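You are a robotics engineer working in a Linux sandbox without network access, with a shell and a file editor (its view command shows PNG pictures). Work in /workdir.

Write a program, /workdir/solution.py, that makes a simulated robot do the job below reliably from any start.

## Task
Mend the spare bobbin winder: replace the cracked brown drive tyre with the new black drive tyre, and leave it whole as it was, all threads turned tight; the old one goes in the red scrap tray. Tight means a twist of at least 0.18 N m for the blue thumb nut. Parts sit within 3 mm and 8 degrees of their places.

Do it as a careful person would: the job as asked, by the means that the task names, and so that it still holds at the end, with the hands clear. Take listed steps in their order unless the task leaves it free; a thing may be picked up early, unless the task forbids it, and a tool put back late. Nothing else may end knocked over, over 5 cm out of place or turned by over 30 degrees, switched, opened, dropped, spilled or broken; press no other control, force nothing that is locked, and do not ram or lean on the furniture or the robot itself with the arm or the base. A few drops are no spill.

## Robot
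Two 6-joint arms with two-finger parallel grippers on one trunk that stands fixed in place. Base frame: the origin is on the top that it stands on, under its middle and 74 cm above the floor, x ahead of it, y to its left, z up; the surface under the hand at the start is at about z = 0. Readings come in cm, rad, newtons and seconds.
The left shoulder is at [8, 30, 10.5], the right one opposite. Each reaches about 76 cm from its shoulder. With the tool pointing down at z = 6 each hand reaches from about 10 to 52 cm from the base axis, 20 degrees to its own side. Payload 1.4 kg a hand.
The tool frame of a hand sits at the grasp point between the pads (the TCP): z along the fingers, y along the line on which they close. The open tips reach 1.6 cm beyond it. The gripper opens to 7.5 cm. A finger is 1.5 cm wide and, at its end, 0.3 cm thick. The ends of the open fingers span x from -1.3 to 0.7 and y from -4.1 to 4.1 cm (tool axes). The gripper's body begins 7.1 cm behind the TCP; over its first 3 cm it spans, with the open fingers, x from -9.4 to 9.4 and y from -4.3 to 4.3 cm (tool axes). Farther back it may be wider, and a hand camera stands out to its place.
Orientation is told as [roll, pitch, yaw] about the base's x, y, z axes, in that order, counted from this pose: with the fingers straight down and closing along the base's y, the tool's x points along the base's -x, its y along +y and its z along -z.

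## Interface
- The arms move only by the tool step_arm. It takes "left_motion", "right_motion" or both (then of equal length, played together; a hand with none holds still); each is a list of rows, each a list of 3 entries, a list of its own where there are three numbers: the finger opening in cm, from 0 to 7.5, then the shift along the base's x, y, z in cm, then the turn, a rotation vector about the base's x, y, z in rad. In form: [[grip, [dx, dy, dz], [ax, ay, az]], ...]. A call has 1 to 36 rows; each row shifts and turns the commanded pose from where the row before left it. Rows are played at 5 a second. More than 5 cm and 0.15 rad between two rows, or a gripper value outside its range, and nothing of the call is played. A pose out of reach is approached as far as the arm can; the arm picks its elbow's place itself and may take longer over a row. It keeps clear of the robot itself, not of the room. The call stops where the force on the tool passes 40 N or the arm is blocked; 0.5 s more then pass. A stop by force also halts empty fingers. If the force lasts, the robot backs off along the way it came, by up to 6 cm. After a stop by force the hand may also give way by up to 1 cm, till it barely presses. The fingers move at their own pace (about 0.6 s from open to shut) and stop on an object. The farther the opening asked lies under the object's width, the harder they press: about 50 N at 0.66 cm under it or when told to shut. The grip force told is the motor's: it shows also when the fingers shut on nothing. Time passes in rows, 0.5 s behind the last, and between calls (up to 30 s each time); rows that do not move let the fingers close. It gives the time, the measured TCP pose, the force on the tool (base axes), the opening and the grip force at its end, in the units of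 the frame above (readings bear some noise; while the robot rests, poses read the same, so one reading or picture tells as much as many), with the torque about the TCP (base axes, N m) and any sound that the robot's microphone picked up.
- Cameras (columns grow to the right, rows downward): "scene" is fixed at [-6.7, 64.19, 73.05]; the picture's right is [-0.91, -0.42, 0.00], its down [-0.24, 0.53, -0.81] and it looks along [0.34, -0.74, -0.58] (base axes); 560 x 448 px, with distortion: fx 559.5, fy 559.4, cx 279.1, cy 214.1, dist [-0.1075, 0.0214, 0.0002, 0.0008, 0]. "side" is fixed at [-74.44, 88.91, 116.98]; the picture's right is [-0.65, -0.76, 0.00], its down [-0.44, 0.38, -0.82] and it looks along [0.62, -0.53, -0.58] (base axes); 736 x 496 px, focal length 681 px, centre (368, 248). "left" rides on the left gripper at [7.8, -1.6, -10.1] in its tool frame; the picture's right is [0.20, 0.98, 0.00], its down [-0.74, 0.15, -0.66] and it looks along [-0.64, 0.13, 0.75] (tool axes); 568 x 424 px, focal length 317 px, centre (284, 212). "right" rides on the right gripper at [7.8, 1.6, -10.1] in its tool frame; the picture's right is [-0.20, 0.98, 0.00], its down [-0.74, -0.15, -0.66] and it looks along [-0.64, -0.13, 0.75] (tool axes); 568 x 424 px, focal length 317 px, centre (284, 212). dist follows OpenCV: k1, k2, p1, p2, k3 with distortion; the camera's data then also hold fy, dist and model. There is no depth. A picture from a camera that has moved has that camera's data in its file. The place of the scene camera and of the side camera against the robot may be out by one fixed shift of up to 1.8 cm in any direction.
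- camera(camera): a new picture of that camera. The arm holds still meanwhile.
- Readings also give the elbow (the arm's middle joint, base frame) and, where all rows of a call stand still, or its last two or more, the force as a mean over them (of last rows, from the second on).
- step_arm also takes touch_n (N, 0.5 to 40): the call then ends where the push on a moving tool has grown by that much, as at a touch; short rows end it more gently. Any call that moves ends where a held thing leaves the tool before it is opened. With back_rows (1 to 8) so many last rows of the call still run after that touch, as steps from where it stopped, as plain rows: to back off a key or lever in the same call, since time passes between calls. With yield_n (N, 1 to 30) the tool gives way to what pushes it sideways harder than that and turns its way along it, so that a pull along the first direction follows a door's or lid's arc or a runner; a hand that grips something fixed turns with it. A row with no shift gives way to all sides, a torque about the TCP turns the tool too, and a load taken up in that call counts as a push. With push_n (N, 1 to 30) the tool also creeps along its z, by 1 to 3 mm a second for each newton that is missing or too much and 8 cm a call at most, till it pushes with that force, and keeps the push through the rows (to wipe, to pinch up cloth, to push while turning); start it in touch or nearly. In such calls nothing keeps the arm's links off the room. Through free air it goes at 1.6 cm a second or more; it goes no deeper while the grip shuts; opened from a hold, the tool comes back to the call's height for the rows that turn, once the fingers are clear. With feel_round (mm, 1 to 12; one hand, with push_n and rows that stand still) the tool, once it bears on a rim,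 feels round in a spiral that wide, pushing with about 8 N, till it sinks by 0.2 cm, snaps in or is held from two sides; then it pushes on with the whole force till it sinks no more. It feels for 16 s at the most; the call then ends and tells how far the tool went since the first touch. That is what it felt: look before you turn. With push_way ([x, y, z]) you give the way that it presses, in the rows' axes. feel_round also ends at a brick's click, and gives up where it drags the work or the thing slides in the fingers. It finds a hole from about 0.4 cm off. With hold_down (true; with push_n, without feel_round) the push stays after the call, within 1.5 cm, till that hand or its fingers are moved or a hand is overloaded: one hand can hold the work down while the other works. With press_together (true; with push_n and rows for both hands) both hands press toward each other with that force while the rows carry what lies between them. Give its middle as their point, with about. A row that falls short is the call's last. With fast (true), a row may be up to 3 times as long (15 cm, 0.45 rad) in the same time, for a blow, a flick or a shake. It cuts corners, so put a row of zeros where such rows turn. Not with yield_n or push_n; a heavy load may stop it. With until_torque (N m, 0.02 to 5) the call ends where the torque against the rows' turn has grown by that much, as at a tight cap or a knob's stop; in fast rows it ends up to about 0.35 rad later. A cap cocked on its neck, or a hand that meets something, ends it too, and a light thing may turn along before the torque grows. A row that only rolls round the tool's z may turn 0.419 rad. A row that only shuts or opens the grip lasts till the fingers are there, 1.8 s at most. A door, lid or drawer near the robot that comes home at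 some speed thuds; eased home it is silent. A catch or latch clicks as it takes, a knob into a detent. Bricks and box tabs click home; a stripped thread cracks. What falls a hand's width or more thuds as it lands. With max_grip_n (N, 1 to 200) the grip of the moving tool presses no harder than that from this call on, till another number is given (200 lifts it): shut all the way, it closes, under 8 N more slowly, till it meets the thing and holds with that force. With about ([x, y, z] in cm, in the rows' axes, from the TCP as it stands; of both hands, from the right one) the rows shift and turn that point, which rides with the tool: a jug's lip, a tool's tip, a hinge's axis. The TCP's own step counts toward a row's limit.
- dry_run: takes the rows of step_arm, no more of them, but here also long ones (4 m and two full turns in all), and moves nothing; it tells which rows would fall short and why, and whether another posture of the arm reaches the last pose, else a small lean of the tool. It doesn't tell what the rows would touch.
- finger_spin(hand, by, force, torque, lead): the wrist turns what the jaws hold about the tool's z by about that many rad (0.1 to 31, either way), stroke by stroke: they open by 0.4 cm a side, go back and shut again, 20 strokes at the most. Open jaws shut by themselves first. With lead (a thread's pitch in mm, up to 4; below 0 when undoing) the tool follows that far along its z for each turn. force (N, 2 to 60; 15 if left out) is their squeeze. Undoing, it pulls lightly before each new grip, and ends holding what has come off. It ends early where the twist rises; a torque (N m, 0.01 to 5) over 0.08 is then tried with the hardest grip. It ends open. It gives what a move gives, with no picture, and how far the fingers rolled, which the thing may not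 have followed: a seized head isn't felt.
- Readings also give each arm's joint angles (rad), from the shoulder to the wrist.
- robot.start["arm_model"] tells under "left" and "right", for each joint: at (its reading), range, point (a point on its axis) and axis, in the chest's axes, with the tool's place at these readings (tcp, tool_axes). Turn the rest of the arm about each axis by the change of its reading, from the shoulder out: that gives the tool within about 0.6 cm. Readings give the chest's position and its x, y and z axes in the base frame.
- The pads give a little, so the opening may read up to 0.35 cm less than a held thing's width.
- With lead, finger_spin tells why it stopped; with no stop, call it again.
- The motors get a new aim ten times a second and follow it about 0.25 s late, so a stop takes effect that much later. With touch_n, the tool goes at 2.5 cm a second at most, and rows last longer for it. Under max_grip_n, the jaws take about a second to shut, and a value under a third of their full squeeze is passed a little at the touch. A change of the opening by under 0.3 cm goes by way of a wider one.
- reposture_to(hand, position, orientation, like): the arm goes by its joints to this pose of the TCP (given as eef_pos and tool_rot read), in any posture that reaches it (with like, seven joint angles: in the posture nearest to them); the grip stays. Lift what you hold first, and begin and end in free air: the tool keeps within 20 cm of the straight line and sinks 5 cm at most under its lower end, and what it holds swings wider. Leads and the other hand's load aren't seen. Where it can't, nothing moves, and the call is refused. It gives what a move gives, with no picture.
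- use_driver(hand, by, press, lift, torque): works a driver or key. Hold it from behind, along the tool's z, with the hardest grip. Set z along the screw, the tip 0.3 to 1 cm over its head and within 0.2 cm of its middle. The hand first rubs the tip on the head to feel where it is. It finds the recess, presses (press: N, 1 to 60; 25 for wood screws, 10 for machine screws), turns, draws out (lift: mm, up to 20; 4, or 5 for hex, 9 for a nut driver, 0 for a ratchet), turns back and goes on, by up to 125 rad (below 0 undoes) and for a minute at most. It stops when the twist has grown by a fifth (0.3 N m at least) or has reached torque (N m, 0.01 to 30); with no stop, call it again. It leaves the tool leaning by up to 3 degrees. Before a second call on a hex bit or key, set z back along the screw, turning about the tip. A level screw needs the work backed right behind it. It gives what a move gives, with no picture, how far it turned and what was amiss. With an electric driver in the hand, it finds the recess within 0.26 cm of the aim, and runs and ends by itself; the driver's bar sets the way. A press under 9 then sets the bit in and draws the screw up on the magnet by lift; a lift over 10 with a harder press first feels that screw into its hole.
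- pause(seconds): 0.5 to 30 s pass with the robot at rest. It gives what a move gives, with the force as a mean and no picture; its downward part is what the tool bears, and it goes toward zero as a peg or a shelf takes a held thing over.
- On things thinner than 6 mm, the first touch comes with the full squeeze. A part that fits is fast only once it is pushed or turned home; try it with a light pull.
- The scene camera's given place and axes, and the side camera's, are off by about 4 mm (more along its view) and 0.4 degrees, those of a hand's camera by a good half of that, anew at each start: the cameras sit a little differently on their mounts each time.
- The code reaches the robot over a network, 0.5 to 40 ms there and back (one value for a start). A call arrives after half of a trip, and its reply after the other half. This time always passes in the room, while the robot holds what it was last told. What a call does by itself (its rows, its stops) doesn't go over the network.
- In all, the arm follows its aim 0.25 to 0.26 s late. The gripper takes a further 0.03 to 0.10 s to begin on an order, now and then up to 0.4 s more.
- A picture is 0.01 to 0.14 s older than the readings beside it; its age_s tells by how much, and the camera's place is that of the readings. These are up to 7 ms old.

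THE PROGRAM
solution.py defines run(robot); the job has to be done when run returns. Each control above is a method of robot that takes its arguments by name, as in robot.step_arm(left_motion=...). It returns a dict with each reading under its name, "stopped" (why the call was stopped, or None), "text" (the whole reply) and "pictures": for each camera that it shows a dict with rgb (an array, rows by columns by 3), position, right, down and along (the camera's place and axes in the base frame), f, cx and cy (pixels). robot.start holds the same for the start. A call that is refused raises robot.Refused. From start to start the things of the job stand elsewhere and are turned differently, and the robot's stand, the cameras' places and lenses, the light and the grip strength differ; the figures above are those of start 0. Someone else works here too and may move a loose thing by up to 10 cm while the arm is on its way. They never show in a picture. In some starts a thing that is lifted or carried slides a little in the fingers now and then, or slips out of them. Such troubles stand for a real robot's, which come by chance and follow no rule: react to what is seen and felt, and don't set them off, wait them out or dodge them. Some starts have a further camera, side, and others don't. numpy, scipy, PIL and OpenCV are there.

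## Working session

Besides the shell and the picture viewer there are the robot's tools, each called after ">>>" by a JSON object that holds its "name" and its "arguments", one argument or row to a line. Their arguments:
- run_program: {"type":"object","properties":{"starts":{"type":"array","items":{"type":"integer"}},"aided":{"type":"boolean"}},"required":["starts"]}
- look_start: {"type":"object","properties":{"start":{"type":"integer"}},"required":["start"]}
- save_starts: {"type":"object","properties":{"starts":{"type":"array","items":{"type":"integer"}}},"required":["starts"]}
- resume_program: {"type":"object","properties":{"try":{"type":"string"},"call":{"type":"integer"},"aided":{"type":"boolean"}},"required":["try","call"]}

Start 0 reads:
clock: 0.0
left_eef_pos: [39.69, 29.53, 12.12]
left_tool_rot: [-0.007, 0.005, 0.002]
left_contact_force: [-0.5, 0.0, -0.4]
left_wrist_torque: [0.01, 0.01, 0.01]
left_gripper_width: 7.49
left_grip_force: 0.1
left_joint angles: [0.009, 0.431, 0.0, 1.314, 1.401, 1.564, 0.01]
left_elbow: [18.97, 29.91, 34.5]
right_eef_pos: [39.75, -29.5, 12.44]
right_tool_rot: [0.009, 0.014, 0.0]
right_contact_force: [-0.6, 1.0, -0.3]
right_wrist_torque: [0.0, 0.0, 0.0]
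right_gripper_width: 7.49
right_grip_force: 0.1
right_joint angles: [0.009, 0.443, 0.0, 1.286, 1.426, 1.562, 0.01]
right_elbow: [19.32, -29.92, 34.4]
chest position: [-0.01, 0.02, 10.5]
chest axes: [[1.0, 0.0, 0.0], [0.0, 1.0, 0.0], [0.0, 0.0, 1.0]]
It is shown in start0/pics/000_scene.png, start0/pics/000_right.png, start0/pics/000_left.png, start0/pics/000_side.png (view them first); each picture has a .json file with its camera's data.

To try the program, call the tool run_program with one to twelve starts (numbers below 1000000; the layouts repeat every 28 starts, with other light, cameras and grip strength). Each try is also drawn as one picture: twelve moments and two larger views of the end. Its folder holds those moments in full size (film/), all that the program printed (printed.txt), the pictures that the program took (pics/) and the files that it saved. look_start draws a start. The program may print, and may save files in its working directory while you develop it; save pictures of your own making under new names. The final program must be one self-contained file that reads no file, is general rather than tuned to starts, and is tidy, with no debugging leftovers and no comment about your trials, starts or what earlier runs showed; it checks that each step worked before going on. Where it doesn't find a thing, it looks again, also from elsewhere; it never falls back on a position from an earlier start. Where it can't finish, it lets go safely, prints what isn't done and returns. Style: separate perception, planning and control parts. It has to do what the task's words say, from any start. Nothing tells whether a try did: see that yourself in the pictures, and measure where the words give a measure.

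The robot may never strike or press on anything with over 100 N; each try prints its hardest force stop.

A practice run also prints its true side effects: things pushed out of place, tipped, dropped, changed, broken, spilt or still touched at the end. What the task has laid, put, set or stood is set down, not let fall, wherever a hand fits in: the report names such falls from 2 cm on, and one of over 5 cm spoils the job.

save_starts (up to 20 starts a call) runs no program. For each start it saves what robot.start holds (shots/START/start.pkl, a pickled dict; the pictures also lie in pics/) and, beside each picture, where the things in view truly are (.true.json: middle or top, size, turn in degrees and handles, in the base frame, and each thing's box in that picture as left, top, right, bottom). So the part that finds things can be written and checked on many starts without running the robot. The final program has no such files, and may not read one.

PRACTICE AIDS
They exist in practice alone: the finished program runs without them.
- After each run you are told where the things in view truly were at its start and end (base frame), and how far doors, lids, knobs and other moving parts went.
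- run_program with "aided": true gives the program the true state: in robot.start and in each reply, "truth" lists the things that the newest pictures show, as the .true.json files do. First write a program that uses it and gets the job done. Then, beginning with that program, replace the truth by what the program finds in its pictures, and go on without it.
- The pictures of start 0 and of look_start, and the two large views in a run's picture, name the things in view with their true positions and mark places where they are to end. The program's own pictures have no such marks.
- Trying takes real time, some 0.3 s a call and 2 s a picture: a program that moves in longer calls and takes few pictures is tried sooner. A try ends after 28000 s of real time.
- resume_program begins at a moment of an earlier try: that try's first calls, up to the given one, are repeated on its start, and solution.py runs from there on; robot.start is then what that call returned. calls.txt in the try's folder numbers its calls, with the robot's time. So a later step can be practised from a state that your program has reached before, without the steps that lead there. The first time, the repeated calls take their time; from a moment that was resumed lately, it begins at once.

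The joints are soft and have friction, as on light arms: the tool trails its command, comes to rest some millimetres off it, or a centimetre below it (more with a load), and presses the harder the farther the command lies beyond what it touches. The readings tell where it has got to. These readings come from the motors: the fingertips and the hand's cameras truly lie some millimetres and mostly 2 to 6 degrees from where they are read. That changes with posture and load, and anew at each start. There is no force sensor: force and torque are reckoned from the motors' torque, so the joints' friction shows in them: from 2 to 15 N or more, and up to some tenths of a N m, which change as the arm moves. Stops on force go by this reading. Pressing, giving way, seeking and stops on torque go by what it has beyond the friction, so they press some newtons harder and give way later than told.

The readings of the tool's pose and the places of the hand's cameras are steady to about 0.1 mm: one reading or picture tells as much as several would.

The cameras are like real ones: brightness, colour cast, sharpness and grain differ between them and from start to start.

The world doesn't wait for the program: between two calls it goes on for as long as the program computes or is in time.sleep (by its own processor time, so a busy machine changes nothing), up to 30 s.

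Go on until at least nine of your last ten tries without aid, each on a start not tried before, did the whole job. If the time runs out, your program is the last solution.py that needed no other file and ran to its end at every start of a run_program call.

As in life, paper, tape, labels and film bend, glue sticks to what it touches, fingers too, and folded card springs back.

```bash
cd /workdir; ls -laR . | head -50; cat start0/pics/*.json; nproc; free -g; python3 -V; pip list 2>/dev/null
```

```text
.:
total 16
drwxr-xr-x  4 agent agent 4096 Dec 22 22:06 .
drwxr-xr-x 22 root  root  4096 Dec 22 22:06 ..
drwxr-xr-x  2 agent agent 4096 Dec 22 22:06 pics
drwxr-xr-x  3 agent agent 4096 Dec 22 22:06 start0

./pics:
total 8
drwxr-xr-x 2 agent agent 4096 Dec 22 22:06 .
drwxr-xr-x 4 agent agent 4096 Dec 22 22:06 ..

./start0:
total 12
drwxr-xr-x 3 agent agent 4096 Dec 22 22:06 .
drwxr-xr-x 4 agent agent 4096 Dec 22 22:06 ..
drwxr-xr-x 2 agent agent 4096 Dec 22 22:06 pics

./start0/pics:
total 1508
drwxr-xr-x 2 agent agent   4096 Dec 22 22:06 .
drwxr-xr-x 3 agent agent   4096 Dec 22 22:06 ..
-rw-r--r-- 1 agent agent    194 Jan  1  1970 000_left.json
-rw-r--r-- 1 agent agent 281184 Jan  1  1970 000_left.png
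-rw-r--r-- 1 agent agent    194 Jan  1  1970 000_right.json
-rw-r--r-- 1 agent agent 310418 Jan  1  1970 000_right.png
-rw-r--r-- 1 agent agent    272 Jan  1  1970 000_scene.json
-rw-r--r-- 1 agent agent 337035 Jan  1  1970 000_scene.png
-rw-r--r-- 1 agent agent    198 Jan  1  1970 000_side.json
-rw-r--r-- 1 agent agent 582687 Jan  1  1970 000_side.png
{"position": [31.85, 28.05, 22.23], "right": [-0.2052, 0.9787, -0.006], "down": [0.7414, 0.1595, 0.6519], "along": [0.639, 0.1293, -0.7583], "f": 317.0, "cx": 284.0, "cy": 212.0, "age_s": 0.032}{"position": [32.17, -28.0, 22.6], "right": [0.2031, 0.9792, 0.006], "down": [0.7469, -0.1588, 0.6458], "along": [0.6333, -0.1267, -0.7635], "f": 317.0, "cx": 284.0, "cy": 212.0, "age_s": 0.033}{"position": [-6.7, 64.19, 73.05], "right": [-0.9093, -0.4161, 0.0], "down": [-0.243, 0.5311, -0.8117], "along": [0.3378, -0.7381, -0.5841], "f": 559.5, "cx": 279.1, "cy": 214.1, "fy": 559.4, "dist": [-0.1075, 0.0214, 0.0002, 0.0008, 0], "model": "radial", "age_s": 0.036}{"position": [-74.44, 88.91, 116.98], "right": [-0.6508, -0.7592, 0.0], "down": [-0.4385, 0.3759, -0.8164], "along": [0.6198, -0.5313, -0.5775], "f": 681.4, "cx": 368.0, "cy": 248.0, "age_s": 0.044}2
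               total        used        free      shared  buff/cache   available
Mem:               3           0           3           0           0           3
Swap:              0           0           0
Python 3.13.15
```

View /workdir/start0/pics/000_scene.png

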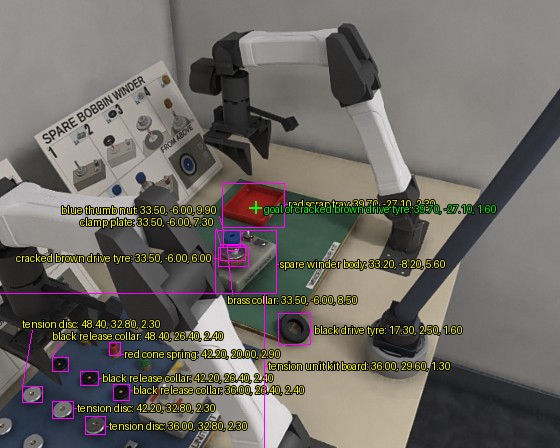

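View /workdir/start0/pics/000_right.png

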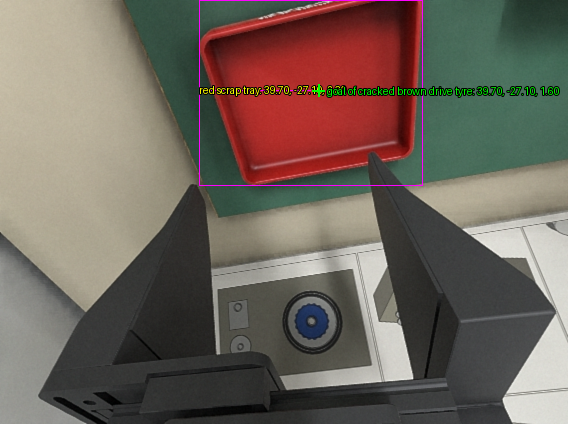

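View /workdir/start0/pics/000_left.png

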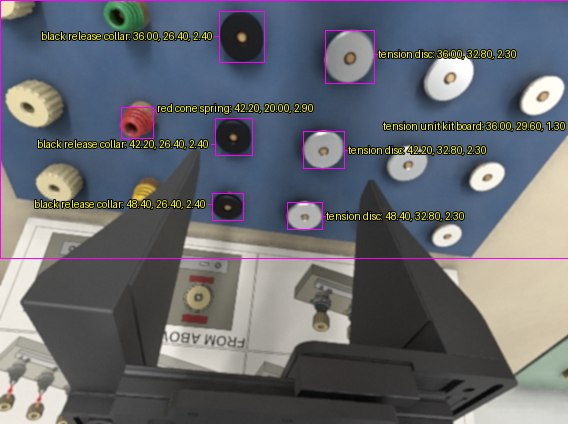

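View /workdir/start0/pics/000_side.png

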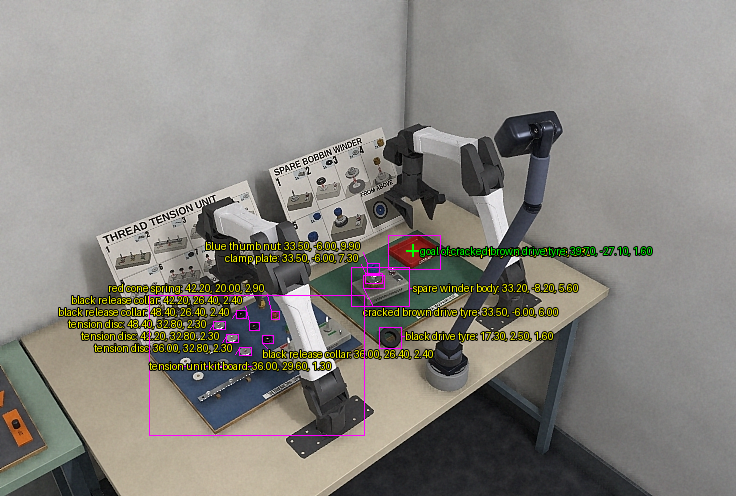

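>>> {"name": "save_starts", "arguments": {
  "starts": [0,1,2,3,4,5,6,7,8,9,10,11,12,13]
}}

```text
shots/0: start.pkl, pics/000_scene.true.json, pics/000_right.true.json, pics/000_left.true.json, pics/000_side.true.json
shots/1: start.pkl, pics/000_scene.true.json, pics/000_right.true.json, pics/000_left.true.json, pics/000_side.true.json
shots/2: start.pkl, pics/000_scene.true.json, pics/000_right.true.json, pics/000_left.true.json, pics/000_side.true.json
shots/3: start.pkl, pics/000_scene.true.json, pics/000_right.true.json, pics/000_left.true.json, pics/000_side.true.json
shots/4: start.pkl, pics/000_scene.true.json, pics/000_right.true.json, pics/000_left.true.json, pics/000_side.true.json
shots/5: start.pkl, pics/000_scene.true.json, pics/000_right.true.json, pics/000_left.true.json, pics/000_side.true.json
shots/6: start.pkl, pics/000_scene.true.json, pics/000_right.true.json, pics/000_left.true.json, pics/000_side.true.json
shots/7: start.pkl, pics/000_scene.true.json, pics/000_right.true.json, pics/000_left.true.json, pics/000_side.true.json
shots/8: start.pkl, pics/000_scene.true.json, pics/000_right.true.json, pics/000_left.true.json, pics/000_side.true.json
shots/9: start.pkl, pics/000_scene.true.json, pics/000_right.true.json, pics/000_left.true.json, pics/000_side.true.json
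shots/10: start.pkl, pics/000_scene.true.json, pics/000_right.true.json, pics/000_left.true.json, pics/000_side.true.json
shots/11: start.pkl, pics/000_scene.true.json, pics/000_right.true.json, pics/000_left.true.json, pics/000_side.true.json
shots/12: start.pkl, pics/000_scene.true.json, pics/000_right.true.json, pics/000_left.true.json, pics/000_side.true.json
shots/13: start.pkl, pics/000_scene.true.json, pics/000_right.true.json, pics/000_left.true.json, pics/000_side.true.json
```

```bash
cd /workdir; ls -R shots/0; cat shots/0/pics/000_scene.true.json; echo; python3 -c "
import pickle
d=pickle.load(open('shots/0/start.pkl','rb'))
for k,v in d.items():
    if k=='pictures':
        for c,p in v.items():
            print(c,{a:(b.shape if a=='rgb' else b) for a,b in p.items()})
    else: print(k,repr(v))
"; python3 -c "import cv2,scipy,numpy;print(cv2.__version__,scipy.__version__,numpy.__version__)"; python3 -c "import matplotlib" ; python3 -c "import torch"; python3 -c "import sklearn"; which gcc g++
```

```text
shots/0:
pics
start.pkl

shots/0/pics:
000_left.json
000_left.png
000_left.true.json
000_right.json
000_right.png
000_right.true.json
000_scene.json
000_scene.png
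000_scene.true.json
000_side.json
000_side.png
000_side.true.json
{"time_s": 0.0, "things": [{"name": "spare winder body", "centre": [33.2, -8.2, 5.6], "size": [13.6, 8.4, 8.7], "yaw": -98.0, "tilt": 0, "foot_top_z": [1.2, 9.9], "box": [215, 230, 276, 293]}, {"name": "black drive tyre", "centre": [17.3, 2.5, 1.6], "size": [5.6, 5.6, 1.2], "yaw": 12.0, "tilt": 23, "foot_top_z": [-0.2, 3.5], "box": [278, 313, 310, 344]}, {"name": "clamp plate", "centre": [33.5, -6.0, 7.3], "size": [4.6, 4.6, 1.4], "yaw": -98.0, "tilt": 0, "foot_top_z": [6.6, 8.0], "box": [220, 244, 245, 260]}, {"name": "brass collar", "centre": [33.5, -6.0, 8.5], "size": [2.0, 2.0, 1.1], "yaw": -98.0, "tilt": 0, "foot_top_z": [8.0, 9.1], "box": [227, 245, 238, 250]}, {"name": "blue thumb nut", "centre": [33.5, -6.0, 9.9], "size": [3.2, 3.2, 1.6], "yaw": -98.0, "tilt": 0, "foot_top_z": [9.1, 10.7], "box": [223, 230, 240, 247]}, {"name": "cracked brown drive tyre", "centre": [33.5, -6.0, 6.0], "size": [5.6, 5.6, 1.2], "yaw": -98.0, "tilt": 0, "foot_top_z": [5.4, 6.6], "box": [218, 247, 248, 266]}, {"name": "scrap tray", "top": [39.7, -27.1, 1.6], "size": [11.4, 9.4], "yaw": -91.0}, {"name": "black release collar", "centre": [42.2, 26.4, 2.4], "size": [2.5, 2.5, 0.6], "yaw": -90.0, "tilt": 0, "foot_top_z": [2.1, 2.7], "box": [80, 371, 98, 385]}, {"name": "tension disc", "centre": [42.2, 32.8, 2.3], "size": [2.9, 2.9, 0.3], "yaw": -90.0, "tilt": 0, "foot_top_z": [2.1, 2.4], "box": [52, 401, 73, 418]}, {"name": "black release collar", "centre": [36.0, 26.4, 2.4], "size": [2.5, 2.5, 0.6], "yaw": -90.0, "tilt": 0, "foot_top_z": [2.1, 2.7], "box": [113, 384, 129, 400]}, {"name": "red scrap tray", "centre": [39.7, -27.1, 2.3], "size": [12.0, 10.0, 2.2], "yaw": -91.0, "tilt": 0, "foot_top_z": [1.2, 3.4], "box": [222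, 183, 284, 227]}, {"name": "tension disc", "centre": [36.0, 32.8, 2.3], "size": [2.9, 2.9, 0.3], "yaw": -90.0, "tilt": 0, "foot_top_z": [2.1, 2.4], "box": [85, 416, 105, 434]}, {"name": "tension unit kit board", "centre": [36.0, 29.6, 1.3], "size": [42.0, 31.6, 2.5], "yaw": -90.0, "tilt": 0, "foot_top_z": [0.0, 2.5], "box": [-20, 293, 264, 456]}, {"name": "black release collar", "centre": [48.4, 26.4, 2.4], "size": [2.5, 2.5, 0.6], "yaw": -90.0, "tilt": 0, "foot_top_z": [2.1, 2.7], "box": [52, 357, 68, 371]}, {"name": "tension disc", "centre": [48.4, 32.8, 2.3], "size": [2.9, 2.9, 0.3], "yaw": -90.0, "tilt": 0, "foot_top_z": [2.1, 2.4], "box": [22, 386, 42, 402]}, {"name": "red cone spring", "centre": [42.2, 20.0, 2.9], "size": [2.0, 2.0, 1.5], "yaw": -90.0, "tilt": 0, "foot_top_z": [2.1, 3.6], "box": [109, 342, 120, 355]}]}
stopped None
text 'clock: 0.0\nleft_eef_pos: [39.69, 29.53, 12.12]\nleft_tool_rot: [-0.007, 0.005, 0.002]\nleft_contact_force: [-0.5, 0.0, -0.4]\nleft_wrist_torque: [0.01, 0.01, 0.01]\nleft_gripper_width: 7.49\nleft_grip_force: 0.1\nleft_joint angles: [0.009, 0.431, 0.0, 1.314, 1.401, 1.564, 0.01]\nleft_elbow: [18.97, 29.91, 34.5]\nright_eef_pos: [39.75, -29.5, 12.44]\nright_tool_rot: [0.009, 0.014, 0.0]\nright_contact_force: [-0.6, 1.0, -0.3]\nright_wrist_torque: [0.0, 0.0, 0.0]\nright_gripper_width: 7.49\nright_grip_force: 0.1\nright_joint angles: [0.009, 0.443, 0.0, 1.286, 1.426, 1.562, 0.01]\nright_elbow: [19.32, -29.92, 34.4]\nchest position: [-0.01, 0.02, 10.5]\nchest axes: [[1.0, 0.0, 0.0], [0.0, 1.0, 0.0], [0.0, 0.0, 1.0]]'
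clock 0.0
left_eef_pos [39.69, 29.53, 12.12]
left_tool_rot [-0.007, 0.005, 0.002]
left_contact_force [-0.5, 0.0, -0.4]
left_wrist_torque [0.01, 0.01, 0.01]
left_gripper_width 7.49
left_grip_force 0.1
left_joint angles [0.009, 0.431, 0.0, 1.314, 1.401, 1.564, 0.01]
left_elbow [18.97, 29.91, 34.5]
right_eef_pos [39.75, -29.5, 12.44]
right_tool_rot [0.009, 0.014, 0.0]
right_contact_force [-0.6, 1.0, -0.3]
right_wrist_torque [0.0, 0.0, 0.0]
right_gripper_width 7.49
right_grip_force 0.1
right_joint angles [0.009, 0.443, 0.0, 1.286, 1.426, 1.562, 0.01]
right_elbow [19.32, -29.92, 34.4]
chest position [-0.01, 0.02, 10.5]
chest axes [[1.0, 0.0, 0.0], [0.0, 1.0, 0.0], [0.0, 0.0, 1.0]]
scene {'position': array([-6.7 , 64.19, 73.05]), 'right': array([-0.9093, -0.4161,  0.    ]), 'down': array([-0.243 ,  0.5311, -0.8117]), 'along': array([ 0.3378, -0.7381, -0.5841]), 'f': 559.5, 'cx': 279.1, 'cy': 214.1, 'fy': 559.4, 'dist': array([-0.1075,  0.0214,  0.0002,  0.0008,  0.    ]), 'model': 'radial', 'age_s': 0.036, 'rgb': (448, 560, 3)}
right {'position': array([ 32.17, -28.  ,  22.6 ]), 'right': array([0.2031, 0.9792, 0.006 ]), 'down': array([ 0.7469, -0.1588,  0.6458]), 'along': array([ 0.6333, -0.1267, -0.7635]), 'f': 317.0, 'cx': 284.0, 'cy': 212.0, 'age_s': 0.033, 'rgb': (424, 568, 3)}
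left {'position': array([31.85, 28.05, 22.23]), 'right': array([-0.2052,  0.9787, -0.006 ]), 'down': array([0.7414, 0.1595, 0.6519]), 'along': array([ 0.639 ,  0.1293, -0.7583]), 'f': 317.0, 'cx': 284.0, 'cy': 212.0, 'age_s': 0.032, 'rgb': (424, 568, 3)}
side {'position': array([-74.44,  88.91, 116.98]), 'right': array([-0.6508, -0.7592,  0.    ]), 'down': array([-0.4385,  0.3759, -0.8164]), 'along': array([ 0.6198, -0.5313, -0.5775]), 'f': 681.4, 'cx': 368.0, 'cy': 248.0, 'age_s': 0.044, 'rgb': (496, 736, 3)}
arm_model {'left': {'at': [0.0082, 0.43179, 0.0, 1.31406, 1.4015, 1.56312, 0.01012], 'range': [[-2.58309, 3.01942], [-1.53589, 2.05949], [0.0, 0.0], [0.03491, 3.05433], [-1.53589, 1.53589], [0.03491, 3.10669], [-2.05949, 2.05949]], 'point': [[6.0, 30.0, -4.09], [8.0, 29.98, 0.0], [8.0, 29.98, 0.0], [19.05, 29.89, 23.98], [44.22, 29.69, 25.63], [48.12, 29.66, 18.2], [44.15, 29.66, 14.7]], 'axis': [[0.0, 0.0, -1.0], [0.0081, 1.0, 0.0], [0.0, 0.0, 0.0], [0.0081, 1.0, 0.0], [0.0081, 1.0, 0.0], [1.0, -0.0081, -0.0057], [0.0057, 0.0076, 1.0]], 'slides': [False, False, False, False, False, False, False], 'tcp': [39.68, 29.55, 1.62], 'tool_axes': [[-1.0, -0.0019, 0.0058], [-0.002, 1.0, -0.0076], [-0.0057, -0.0076, -1.0]]}, 'right': {'at': [0.00925, 0.44314, 0.0, 1.28613, 1.42611, 1.56224, 0.00977], 'range': [[-2.58309, 3.01942], [-1.53589, 2.05949], [0.0, 0.0], [0.03491, 3.05433], [-1.53589, 1.53589], [0.03491, 3.10669], [-2.05949, 2.05949]], 'point': [[6.0, -30.0, -4.09], [8.0, -29.98, 0.0], [8.0, -29.98, 0.0], [19.32, -29.87, 23.85], [44.46, -29.64, 25.91], [48.31, -29.61, 18.46], [44.31, -29.61, 14.98]], 'axis': [[0.0, 0.0, 1.0], [-0.0093, 1.0, 0.0], [0.0, 0.0, 0.0], [-0.0093, 1.0, 0.0], [-0.0093, 1.0, 0.0], [-0.9999, -0.0093, 0.0137], [-0.0138, 0.0083, -0.9999]], 'slides':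 [False, False, False, False, False, False, False], 'tcp': [39.73, -29.5, 1.94], 'tool_axes': [[-0.9999, 0.0004, 0.0138], [0.0005, 1.0, 0.0083], [-0.0138, 0.0083, -0.9999]]}}
4.12.0 1.16.1 2.3.5Traceback (most recent call last):
  File "<string>", line 1, in <module>
    import matplotlib
ModuleNotFoundError: No module named 'matplotlib'
Traceback (most recent call last):
  File "<string>", line 1, in <module>
    import torch
ModuleNotFoundError: No module named 'torch'
Traceback (most recent call last):
  File "<string>", line 1, in <module>
    import sklearn
ModuleNotFoundError: No module named 'sklearn'
which: no gcc in (/usr/local/sbin:/usr/local/bin:/usr/sbin:/usr/bin:/sbin:/bin)
which: no g++ in (/usr/local/sbin:/usr/local/bin:/usr/sbin:/usr/bin:/sbin:/bin)
```

>>> {"name": "save_starts", "arguments": {
  "starts": [14,15,16,17,18,19,20,21,22,23,24,25,26,27]
}}

```text
shots/14: start.pkl, pics/000_scene.true.json, pics/000_right.true.json, pics/000_left.true.json, pics/000_side.true.json
shots/15: start.pkl, pics/000_scene.true.json, pics/000_right.true.json, pics/000_left.true.json, pics/000_side.true.json
shots/16: start.pkl, pics/000_scene.true.json, pics/000_right.true.json, pics/000_left.true.json, pics/000_side.true.json
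shots/17: start.pkl, pics/000_scene.true.json, pics/000_right.true.json, pics/000_left.true.json, pics/000_side.true.json
shots/18: start.pkl, pics/000_scene.true.json, pics/000_right.true.json, pics/000_left.true.json, pics/000_side.true.json
shots/19: start.pkl, pics/000_scene.true.json, pics/000_right.true.json, pics/000_left.true.json, pics/000_side.true.json
shots/20: start.pkl, pics/000_scene.true.json, pics/000_right.true.json, pics/000_left.true.json, pics/000_side.true.json
shots/21: start.pkl, pics/000_scene.true.json, pics/000_right.true.json, pics/000_left.true.json, pics/000_side.true.json
shots/22: start.pkl, pics/000_scene.true.json, pics/000_right.true.json, pics/000_left.true.json, pics/000_side.true.json
shots/23: start.pkl, pics/000_scene.true.json, pics/000_right.true.json, pics/000_left.true.json, pics/000_side.true.json
shots/24: start.pkl, pics/000_scene.true.json, pics/000_right.true.json, pics/000_left.true.json, pics/000_side.true.json
shots/25: start.pkl, pics/000_scene.true.json, pics/000_right.true.json, pics/000_left.true.json, pics/000_side.true.json
shots/26: start.pkl, pics/000_scene.true.json, pics/000_right.true.json, pics/000_left.true.json, pics/000_side.true.json
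shots/27: start.pkl, pics/000_scene.true.json, pics/000_right.true.json, pics/000_left.true.json, pics/000_side.true.json
```

```bash
cd /workdir; cat > summ.py <<'E'
import json,glob,pickle,sys,os
for s in sorted(int(x) for x in os.listdir('shots')):
    th={}
    for f in glob.glob(f'shots/{s}/pics/*.true.json'):
        for t in json.load(open(f))['things']: th[t['name']]=t
    d=pickle.load(open(f'shots/{s}/start.pkl','rb'))
    print('==',s,list(d['pictures']),d['pictures']['scene']['position'],d['pictures']['scene']['rgb'].shape,d['pictures']['right']['rgb'].shape,d['pictures']['right']['f'],d['left_eef_pos'],d['right_eef_pos'])
    for n,t in th.items():
        if any(k in n for k in ['winder','tyre','red scrap','clamp','brass','blue thumb','board']):
            print('   ',n,t.get('centre'),t['size'],t['yaw'],t['tilt'],t.get('foot_top_z'))
    print('    other:',[n for n in th if not any(k in n for k in ['winder','tyre','scrap','clamp','brass','blue thumb','board'])])
E
python3 summ.py | head -130
```

```text
== 0 ['scene', 'right', 'left', 'side'] [-6.7  64.19 73.05] (448, 560, 3) (424, 568, 3) 317.0 [39.69, 29.53, 12.12] [39.75, -29.5, 12.44]
    spare winder body [33.2, -8.2, 5.6] [13.6, 8.4, 8.7] -98.0 0 [1.2, 9.9]
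    black drive tyre [17.3, 2.5, 1.6] [5.6, 5.6, 1.2] 12.0 23 [-0.2, 3.5]
    clamp plate [33.5, -6.0, 7.3] [4.6, 4.6, 1.4] -98.0 0 [6.6, 8.0]
    brass collar [33.5, -6.0, 8.5] [2.0, 2.0, 1.1] -98.0 0 [8.0, 9.1]
    blue thumb nut [33.5, -6.0, 9.9] [3.2, 3.2, 1.6] -98.0 0 [9.1, 10.7]
    cracked brown drive tyre [33.5, -6.0, 6.0] [5.6, 5.6, 1.2] -98.0 0 [5.4, 6.6]
    red scrap tray [39.7, -27.1, 2.3] [12.0, 10.0, 2.2] -91.0 0 [1.2, 3.4]
    tension unit kit board [36.0, 29.6, 1.3] [42.0, 31.6, 2.5] -90.0 0 [0.0, 2.5]
    other: ['black release collar', 'tension disc', 'red cone spring']
== 1 ['scene', 'right', 'left', 'side'] [-6.98 48.37 73.82] (448, 560, 3) (424, 568, 3) 317.0 [39.65, 29.58, 12.14] [39.76, -29.58, 12.42]
    spare winder body [24.8, 7.4, 5.6] [13.6, 8.4, 8.7] -79.0 0 [1.2, 9.9]
    black drive tyre [23.9, -11.2, 1.8] [5.6, 5.6, 1.2] 165.0 0 [1.2, 2.4]
    clamp plate [24.4, 9.5, 7.3] [4.6, 4.6, 1.4] -79.0 0 [6.6, 8.0]
    brass collar [24.4, 9.5, 8.5] [2.0, 2.0, 1.1] -79.0 0 [8.0, 9.1]
    blue thumb nut [24.4, 9.5, 9.9] [3.2, 3.2, 1.6] -79.0 0 [9.1, 10.7]
    cracked brown drive tyre [24.4, 9.5, 6.0] [5.6, 5.6, 1.2] -79.0 0 [5.4, 6.6]
    other: ['tension knob', 'red cone spring', 'yellow cone spring', 'green cone spring', 'black release collar']
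== 2 ['scene', 'right', 'left', 'side'] [-15.96  54.28 117.35] (448, 560, 3) (424, 568, 3) 317.0 [39.79, 29.57, 11.58] [39.62, -29.58, 12.48]
    spare winder body [35.5, 4.1, 5.6] [13.6, 8.4, 8.7] -139.0 0 [1.2, 9.9]
    black drive tyre [18.9, -15.5, 1.8] [5.6, 5.6, 1.2] 68.0 0 [1.2, 2.4]
    clamp plate [37.1, 5.5, 7.3] [4.6, 4.6, 1.4] -139.0 0 [6.6, 8.0]
    blue thumb nut [37.1, 5.5, 9.9] [3.2, 3.2, 1.6] -139.0 0 [9.1, 10.7]
    cracked brown drive tyre [37.1, 5.5, 6.0] [5.6, 5.6, 1.2] -139.0 0 [5.4, 6.6]
    tension unit kit board [36.0, 39.6, 1.3] [42.0, 31.6, 2.5] -90.0 0 [0.0, 2.5]
    other: ['red cone spring', 'green cone spring', 'tension knob', 'black release collar', 'yellow cone spring']
== 3 ['scene', 'right', 'left', 'side'] [-12.34  48.83  72.04] (448, 560, 3) (424, 568, 3) 317.0 [39.61, 29.52, 12.08] [39.7, -29.53, 12.44]
    spare winder body [21.8, 3.5, 5.6] [13.6, 8.4, 8.7] -69.0 0 [1.2, 9.9]
    black drive tyre [27.2, -11.2, 1.8] [5.6, 5.6, 1.2] -106.0 0 [1.2, 2.4]
    clamp plate [21.0, 5.6, 7.3] [4.6, 4.6, 1.4] -69.0 0 [6.6, 8.0]
    brass collar [21.0, 5.6, 8.5] [2.0, 2.0, 1.1] -69.0 0 [8.0, 9.1]
    blue thumb nut [21.0, 5.6, 9.9] [3.2, 3.2, 1.6] -69.0 0 [9.1, 10.7]
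    cracked brown drive tyre [21.0, 5.6, 6.0] [5.6, 5.6, 1.2] -69.0 0 [5.4, 6.6]
    other: ['red cone spring', 'green cone spring', 'tension knob', 'black release collar', 'yellow cone spring']
== 4 ['scene', 'right', 'left', 'side'] [-20.48  48.26  73.41] (448, 560, 3) (424, 568, 3) 317.0 [39.63, 29.54, 12.12] [39.69, -29.56, 12.44]
    spare winder body [24.0, 4.5, 5.6] [13.6, 8.4, 8.7] -83.0 0 [1.2, 9.9]
    black drive tyre [21.7, -16.1, 1.8] [5.6, 5.6, 1.2] 125.0 0 [1.2, 2.4]
    clamp plate [23.8, 6.7, 7.3] [4.6, 4.6, 1.4] -83.0 0 [6.6, 8.0]
    brass collar [23.8, 6.7, 8.5] [2.0, 2.0, 1.1] -83.0 0 [8.0, 9.1]
    blue thumb nut [23.8, 6.7, 9.9] [3.2, 3.2, 1.6] -83.0 0 [9.1, 10.7]
    cracked brown drive tyre [23.8, 6.7, 6.0] [5.6, 5.6, 1.2] -83.0 0 [5.4, 6.6]
    other: ['red cone spring', 'green cone spring', 'tension knob', 'black release collar', 'yellow cone spring']
== 5 ['scene', 'right', 'left', 'side'] [-5.46 42.69 83.04] (448, 560, 3) (424, 568, 3) 317.0 [39.56, 29.59, 12.08] [39.73, -29.62, 12.41]
    spare winder body [28.0, 8.9, 5.6] [13.6, 8.4, 8.7] -85.0 0 [1.2, 9.9]
    black drive tyre [14.5, 12.7, 1.8] [5.6, 5.6, 1.2] -160.0 0 [1.2, 2.4]
    clamp plate [27.8, 11.1, 7.3] [4.6, 4.6, 1.4] -85.0 0 [6.6, 8.0]
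    blue thumb nut [27.8, 11.1, 9.9] [3.2, 3.2, 1.6] -85.0 0 [9.1, 10.7]
    cracked brown drive tyre [27.8, 11.1, 6.0] [5.6, 5.6, 1.2] -85.0 0 [5.4, 6.6]
    red scrap tray [34.0, -14.2, 2.3] [12.0, 10.0, 2.2] -93.0 0 [1.2, 3.4]
    other: ['tension knob', 'red cone spring', 'yellow cone spring', 'green cone spring', 'black release collar']
== 6 ['scene', 'right', 'left', 'side'] [-15.21  57.49  70.39] (448, 560, 3) (424, 568, 3) 317.0 [39.76, 29.53, 11.14] [39.29, -29.58, 12.68]
    spare winder body [36.7, -7.9, 5.6] [13.6, 8.4, 8.7] -70.0 0 [1.2, 9.9]
    black drive tyre [20.6, -13.1, 1.8] [5.6, 5.6, 1.2] 78.0 0 [1.2, 2.4]
    clamp plate [35.9, -5.8, 7.3] [4.6, 4.6, 1.4] -70.0 0 [6.6, 8.0]
    brass collar [35.9, -5.8, 8.5] [2.0, 2.0, 1.1] -70.0 0 [8.0, 9.1]
    blue thumb nut [35.9, -5.8, 9.9] [3.2, 3.2, 1.6] -70.0 0 [9.1, 10.7]
    cracked brown drive tyre [35.9, -5.8, 6.0] [5.6, 5.6, 1.2] -70.0 0 [5.4, 6.6]
    tension unit kit board [36.0, 29.6, 1.3] [42.0, 31.6, 2.5] -90.0 0 [0.0, 2.5]
    other: ['black release collar', 'tension disc', 'red cone spring', 'green cone spring']
== 7 ['scene', 'right', 'left', 'side'] [-16.63  43.94  74.62] (448, 560, 3) (424, 568, 3) 317.0 [39.77, 29.57, 12.29] [39.89, -29.54, 12.45]
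    spare winder body [31.3, 1.8, 5.6] [13.6, 8.4, 8.7] -76.0 0 [1.2, 9.9]
    black drive tyre [23.3, -13.5, 1.8] [5.6, 5.6, 1.2] -91.0 0 [1.2, 2.4]
    clamp plate [30.8, 4.0, 7.3] [4.6, 4.6, 1.4] -76.0 0 [6.6, 8.0]
    brass collar [30.8, 4.0, 8.5] [2.0, 2.0, 1.1] -76.0 0 [8.0, 9.1]
    blue thumb nut [30.8, 4.0, 9.9] [3.2, 3.2, 1.6] -76.0 0 [9.1, 10.7]
    cracked brown drive tyre [30.8, 4.0, 6.0] [5.6, 5.6, 1.2] -76.0 0 [5.4, 6.6]
    other: ['red cone spring', 'green cone spring', 'tension knob', 'black release collar', 'yellow cone spring']
== 8 ['scene', 'right', 'left', 'side'] [  7.76 -11.11  98.05] (448, 560, 3) (424, 568, 3) 317.0 [39.68, 29.58, 12.08] [39.71, -29.58, 12.45]
    spare winder body [25.3, 8.9, 5.6] [13.6, 8.4, 8.7] -101.0 0 [1.2, 9.9]
    black drive tyre [14.2, -12.3, 1.8] [5.6, 5.6, 1.2] -125.0 0 [1.2, 2.4]
    clamp plate [25.8, 11.0, 7.3] [4.6, 4.6, 1.4] -101.0 0 [6.6, 8.0]
    blue thumb nut [25.8, 11.0, 9.9] [3.2, 3.2, 1.6] -101.0 0 [9.1, 10.7]
    cracked brown drive tyre [25.8, 11.0, 6.0] [5.6, 5.6, 1.2] -101.0 0 [5.4, 6.6]
    red scrap tray [33.1, -14.2, 2.3] [12.0, 10.0, 2.2] -94.0 0 [1.2, 3.4]
    other: ['tension knob', 'red cone spring', 'yellow cone spring', 'green cone spring', 'black release collar']
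== 9 ['scene', 'right', 'left', 'side'] [-9.92 53.03 81.  ] (448, 560, 3) (424, 568, 3) 317.0 [39.71, 29.51, 12.08] [39.7, -29.52, 12.41]
    spare winder body [36.5, -7.8, 5.6] [13.6, 8.4, 8.7] -85.0 0 [1.2, 9.9]
    black drive tyre [20.4, -8.2, 1.8] [5.6, 5.6, 1.2] 155.0 0 [1.2, 2.4]
    clamp plate [36.3, -5.6, 7.3] [4.6, 4.6, 1.4] -85.0 0 [6.6, 8.0]
    brass collar [36.3, -5.6, 8.5] [2.0, 2.0, 1.1] -85.0 0 [8.0, 9.1]
    blue thumb nut [36.3, -5.6, 9.9] [3.2, 3.2, 1.6] -85.0 0 [9.1, 10.7]
    cracked brown drive tyre [36.3, -5.6, 6.0] [5.6, 5.6, 1.2] -85.0 0 [5.4, 6.6]
    red scrap tray [39.7, -27.2, 2.3] [12.0, 10.0, 2.2] -94.0 0 [1.2, 3.4]
    tension unit kit board [36.0, 29.6, 1.3] [42.0, 31.6, 2.5] -90.0 0 [0.0, 2.5]
    other: ['black release collar', 'tension disc', 'red cone spring']
== 10 ['scene', 'right', 'left', 'side'] [-2.48 40.26 85.36] (448, 560, 3) (424, 568, 3) 317.0 [39.79, 29.59, 12.79] [39.75, -29.53, 12.42]
    spare winder body [36.4, 5.3, 5.6] [13.6, 8.4, 8.7] -129.0 0 [1.2, 9.9]
    black drive tyre [21.7, 9.8, 1.8] [5.6, 5.6, 1.2] -156.0 0 [1.2, 2.4]
    clamp plate [37.8, 7.0, 7.3] [4.6, 4.6, 1.4] -129.0 0 [6.6, 8.0]
    blue thumb nut [37.8, 7.0, 9.9] [3.2, 3.2, 1.6] -129.0 0 [9.1, 10.7]
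    cracked brown drive tyre [37.8, 7.0, 6.0] [5.6, 5.6, 1.2] -129.0 0 [5.4, 6.6]
    other: ['red cone spring', 'green cone spring', 'tension knob', 'black release collar', 'yellow cone spring', 'tension unit base']
== 11 ['scene', 'right', 'left', 'side'] [-6.44 46.09 80.83] (448, 560, 3) (424, 568, 3) 317.0 [39.64, 29.54, 12.18] [39.75, -29.56, 12.45]
    spare winder body [20.1, 6.2, 5.6] [13.6, 8.4, 8.7] -93.0 0 [1.2, 9.9]
    black drive tyre [16.1, -13.4, 1.8] [5.6, 5.6, 1.2] -161.0 0 [1.2, 2.4]
    clamp plate [20.2, 8.4, 7.3] [4.6, 4.6, 1.4] -93.0 0 [6.6, 8.0]
    blue thumb nut [20.2, 8.4, 9.9] [3.2, 3.2, 1.6] -93.0 0 [9.1, 10.7]
    cracked brown drive tyre [20.2, 8.4, 6.0] [5.6, 5.6, 1.2] -93.0 0 [5.4, 6.6]
    other: ['red cone spring', 'yellow cone spring', 'tension knob', 'black release collar', 'green cone spring', 'tension disc']
== 12 ['scene', 'right', 'left', 'side'] [ 2.16 49.29 81.73] (448, 560, 3) (424, 568, 3) 317.0 [39.64, 29.52, 11.31] [39.86, -29.58, 12.36]
    spare winder body [28.8, 3.4, 5.6] [13.6, 8.4, 8.7] -74.0 0 [1.2, 9.9]
    black drive tyre [19.1, -13.3, 1.8] [5.6, 5.6, 1.2] -60.0 0 [1.2, 2.4]
    clamp plate [28.1, 5.5, 7.3] [4.6, 4.6, 1.4] -74.0 0 [6.6, 8.0]
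    blue thumb nut [28.1, 5.5, 9.9] [3.2, 3.2, 1.6] -74.0 0 [9.1, 10.7]
    cracked brown drive tyre [28.1, 5.5, 6.0] [5.6, 5.6, 1.2] -74.0 0 [5.4, 6.6]
    tension unit kit board [36.0, 39.6, 1.3] [42.0, 31.6, 2.5] -90.0 0 [0.0, 2.5]
    other: ['red cone spring', 'green cone spring', 'tension knob', 'black release collar', 'yellow cone spring']
== 13 ['scene', 'right', 'left', 'side'] [-28.66  43.75 118.17] (448, 560, 3) (424, 568, 3) 317.0 [39.58, 29.58, 12.07] [39.71, -29.56, 12.43]
    spare winder body [30.2, 3.2, 5.6] [13.6, 8.4, 8.7] -108.0 0 [1.2, 9.9]
    black drive tyre [20.3, 0.1, 1.8] [5.6, 5.6, 1.2] -102.0 0 [1.2, 2.4]
    clamp plate [30.9, 5.3, 7.3] [4.6, 4.6, 1.4] -108.0 0 [6.6, 8.0]
    blue thumb nut [30.9, 5.3, 9.9] [3.2, 3.2, 1.6] -108.0 0 [9.1, 10.7]
    cracked brown drive tyre [30.9, 5.3, 6.0] [5.6, 5.6, 1.2] -108.0 0 [5.4, 6.6]
    other: ['red cone spring', 'green cone spring', 'tension knob', 'black release collar', 'yellow cone spring', 'tension unit base']
== 14 ['scene', 'right', 'left', 'side'] [-8.84 62.03 70.19] (448, 560, 3) (424, 568, 3) 317.0 [39.66, 29.55, 12.09] [39.87, -29.58, 12.47]
    spare winder body [24.8, 3.8, 5.6] [13.6, 8.4, 8.7] -59.0 0 [1.2, 9.9]
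    black drive tyre [11.7, 5.7, 1.6] [5.6, 5.6, 1.2] 113.0 23 [-0.3, 3.5]
    clamp plate [23.6, 5.7, 7.3] [4.6, 4.6, 1.4] -59.0 0 [6.6, 8.0]
    brass collar [23.6, 5.7, 8.5] [2.0, 2.0, 1.1] -59.0 0 [8.0, 9.1]
    blue thumb nut [23.6, 5.7, 9.9] [3.2, 3.2, 1.6] -59.0 0 [9.1, 10.7]
    cracked brown drive tyre [23.6, 5.7, 6.0] [5.6, 5.6, 1.2] -59.0 0 [5.4, 6.6]
    other: ['tension knob', 'red cone spring', 'yellow cone spring', 'green cone spring', 'black release collar']
== 15 ['scene', 'right', 'left', 'side'] [-30.81  52.82  65.76] (448, 560, 3) (424, 568, 3) 317.0 [39.25, 29.53, 12.36] [39.23, -29.55, 12.62]
    spare winder body [26.2, -4.1, 5.6] [13.6, 8.4, 8.7] -80.0 0 [1.2, 9.9]
    black drive tyre [16.4, -19.6, 1.8] [5.6, 5.6, 1.2] 82.0 0 [1.2, 2.4]
    clamp plate [25.9, -1.9, 7.3] [4.6, 4.6, 1.4] -80.0 0 [6.6, 8.0]
    brass collar [25.9, -1.9, 8.5] [2.0, 2.0, 1.1] -80.0 0 [8.0, 9.1]
    blue thumb nut [25.9, -1.9, 9.9] [3.2, 3.2, 1.6] -80.0 0 [9.1, 10.7]
    cracked brown drive tyre [25.9, -1.9, 6.0] [5.6, 5.6, 1.2] -80.0 0 [5.4, 6.6]
    red scrap tray [35.6, -26.2, 2.3] [12.0, 10.0, 2.2] -88.0 0 [1.2, 3.4]Exception ignored on flushing sys.stdout:
BrokenPipeError: [Errno 32] Broken pipe
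```

```bash
cd /workdir; cat > summ.py <<'E'
import json,glob,pickle,sys,os
for s in sorted(int(x) for x in os.listdir('shots')):
    th={}
    for f in glob.glob(f'shots/{s}/pics/*.true.json'):
        for t in json.load(open(f))['things']: th[t['name']]=t
    d=pickle.load(open(f'shots/{s}/start.pkl','rb'))
    g=lambda n:(th[n]['centre'][:2],th[n]['yaw'],th[n]['tilt']) if n in th else None
    print(s,len(d['pictures']),d['pictures']['scene']['position'].round(),'nut',g('blue thumb nut'),'new',g('black drive tyre'),'tray',g('red scrap tray'))
E
python3 summ.py; python3 -c "
import pickle,numpy as np,cv2
for k in range(0,28,6):
    ims=[]
    for s in range(k,k+6):
        im=pickle.load(open(f'shots/{s%28}/start.pkl','rb'))['pictures']['scene']['rgb'][:,:,::-1].copy()
        cv2.putText(im,str(s),(5,25),0,0.8,(0,255,255),2); ims.append(im)
    cv2.imwrite(f'pics/sc{k}.png',np.vstack([np.hstack(ims[:3]),np.hstack(ims[3:])]))
"
```

```text
0 4 [-7. 64. 73.] nut ([33.5, -6.0], -98.0, 0) new ([17.3, 2.5], 12.0, 23) tray ([39.7, -27.1], -91.0, 0)
1 4 [-7. 48. 74.] nut ([24.4, 9.5], -79.0, 0) new ([23.9, -11.2], 165.0, 0) tray None
2 4 [-16.  54. 117.] nut ([37.1, 5.5], -139.0, 0) new ([18.9, -15.5], 68.0, 0) tray None
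3 4 [-12.  49.  72.] nut ([21.0, 5.6], -69.0, 0) new ([27.2, -11.2], -106.0, 0) tray None
4 4 [-20.  48.  73.] nut ([23.8, 6.7], -83.0, 0) new ([21.7, -16.1], 125.0, 0) tray None
5 4 [-5. 43. 83.] nut ([27.8, 11.1], -85.0, 0) new ([14.5, 12.7], -160.0, 0) tray ([34.0, -14.2], -93.0, 0)
6 4 [-15.  57.  70.] nut ([35.9, -5.8], -70.0, 0) new ([20.6, -13.1], 78.0, 0) tray None
7 4 [-17.  44.  75.] nut ([30.8, 4.0], -76.0, 0) new ([23.3, -13.5], -91.0, 0) tray None
8 4 [  8. -11.  98.] nut ([25.8, 11.0], -101.0, 0) new ([14.2, -12.3], -125.0, 0) tray ([33.1, -14.2], -94.0, 0)
9 4 [-10.  53.  81.] nut ([36.3, -5.6], -85.0, 0) new ([20.4, -8.2], 155.0, 0) tray ([39.7, -27.2], -94.0, 0)
10 4 [-2. 40. 85.] nut ([37.8, 7.0], -129.0, 0) new ([21.7, 9.8], -156.0, 0) tray None
11 4 [-6. 46. 81.] nut ([20.2, 8.4], -93.0, 0) new ([16.1, -13.4], -161.0, 0) tray None
12 4 [ 2. 49. 82.] nut ([28.1, 5.5], -74.0, 0) new ([19.1, -13.3], -60.0, 0) tray None
13 4 [-29.  44. 118.] nut ([30.9, 5.3], -108.0, 0) new ([20.3, 0.1], -102.0, 0) tray None
14 4 [-9. 62. 70.] nut ([23.6, 5.7], -59.0, 0) new ([11.7, 5.7], 113.0, 23) tray None
15 4 [-31.  53.  66.] nut ([25.9, -1.9], -80.0, 0) new ([16.4, -19.6], 82.0, 0) tray ([35.6, -26.2], -88.0, 0)
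16 4 [-23.  54.  66.] nut ([35.8, 4.0], -106.0, 0) new ([28.5, -13.4], -105.0, 0) tray None
17 4 [-7. 47. 88.] nut ([27.8, 2.1], -47.0, 0) new ([11.3, 2.0], -120.0, 15) tray ([36.8, -20.6], -87.0, 0)
18 4 [-1. 43. 84.] nut ([38.7, 6.1], -131.0, 0) new ([25.5, -13.4], 0.0, 0) tray None
19 4 [ 1. 53. 79.] nut ([30.0, 4.9], -105.0, 0) new ([22.9, -14.1], -42.0, 0) tray None
20 4 [57. 40. 82.] nut ([33.0, 11.9], -93.0, 0) new ([18.9, 12.9], 71.0, 20) tray None
21 4 [-13.  64. 111.] nut ([28.0, 6.4], -87.0, 0) new ([18.1, 8.6], -138.0, 0) tray ([37.5, -16.3], -91.0, 0)
22 4 [62. 48. 79.] nut ([37.7, 5.2], -43.0, 0) new ([21.4, 0.8], -100.0, 0) tray None
23 4 [19. 75. 61.] nut ([33.4, 5.0], -103.0, 0) new ([23.4, 11.6], 171.0, 0) tray None
24 4 [67. 26. 86.] nut ([36.9, 8.5], -81.0, 0) new ([25.4, 11.6], -179.0, 0) tray None
25 4 [-37.  78.  79.] nut ([34.4, 4.1], -101.0, 0) new ([25.1, 9.8], -93.0, 0) tray None
26 4 [-39.  67.  95.] nut ([27.8, 5.9], -78.0, 0) new ([16.2, 8.5], -142.0, 25) tray None
27 4 [-13.  44.  82.] nut ([31.4, 4.5], -77.0, 0) new ([15.9, -3.6], -57.0, 23) tray None
```

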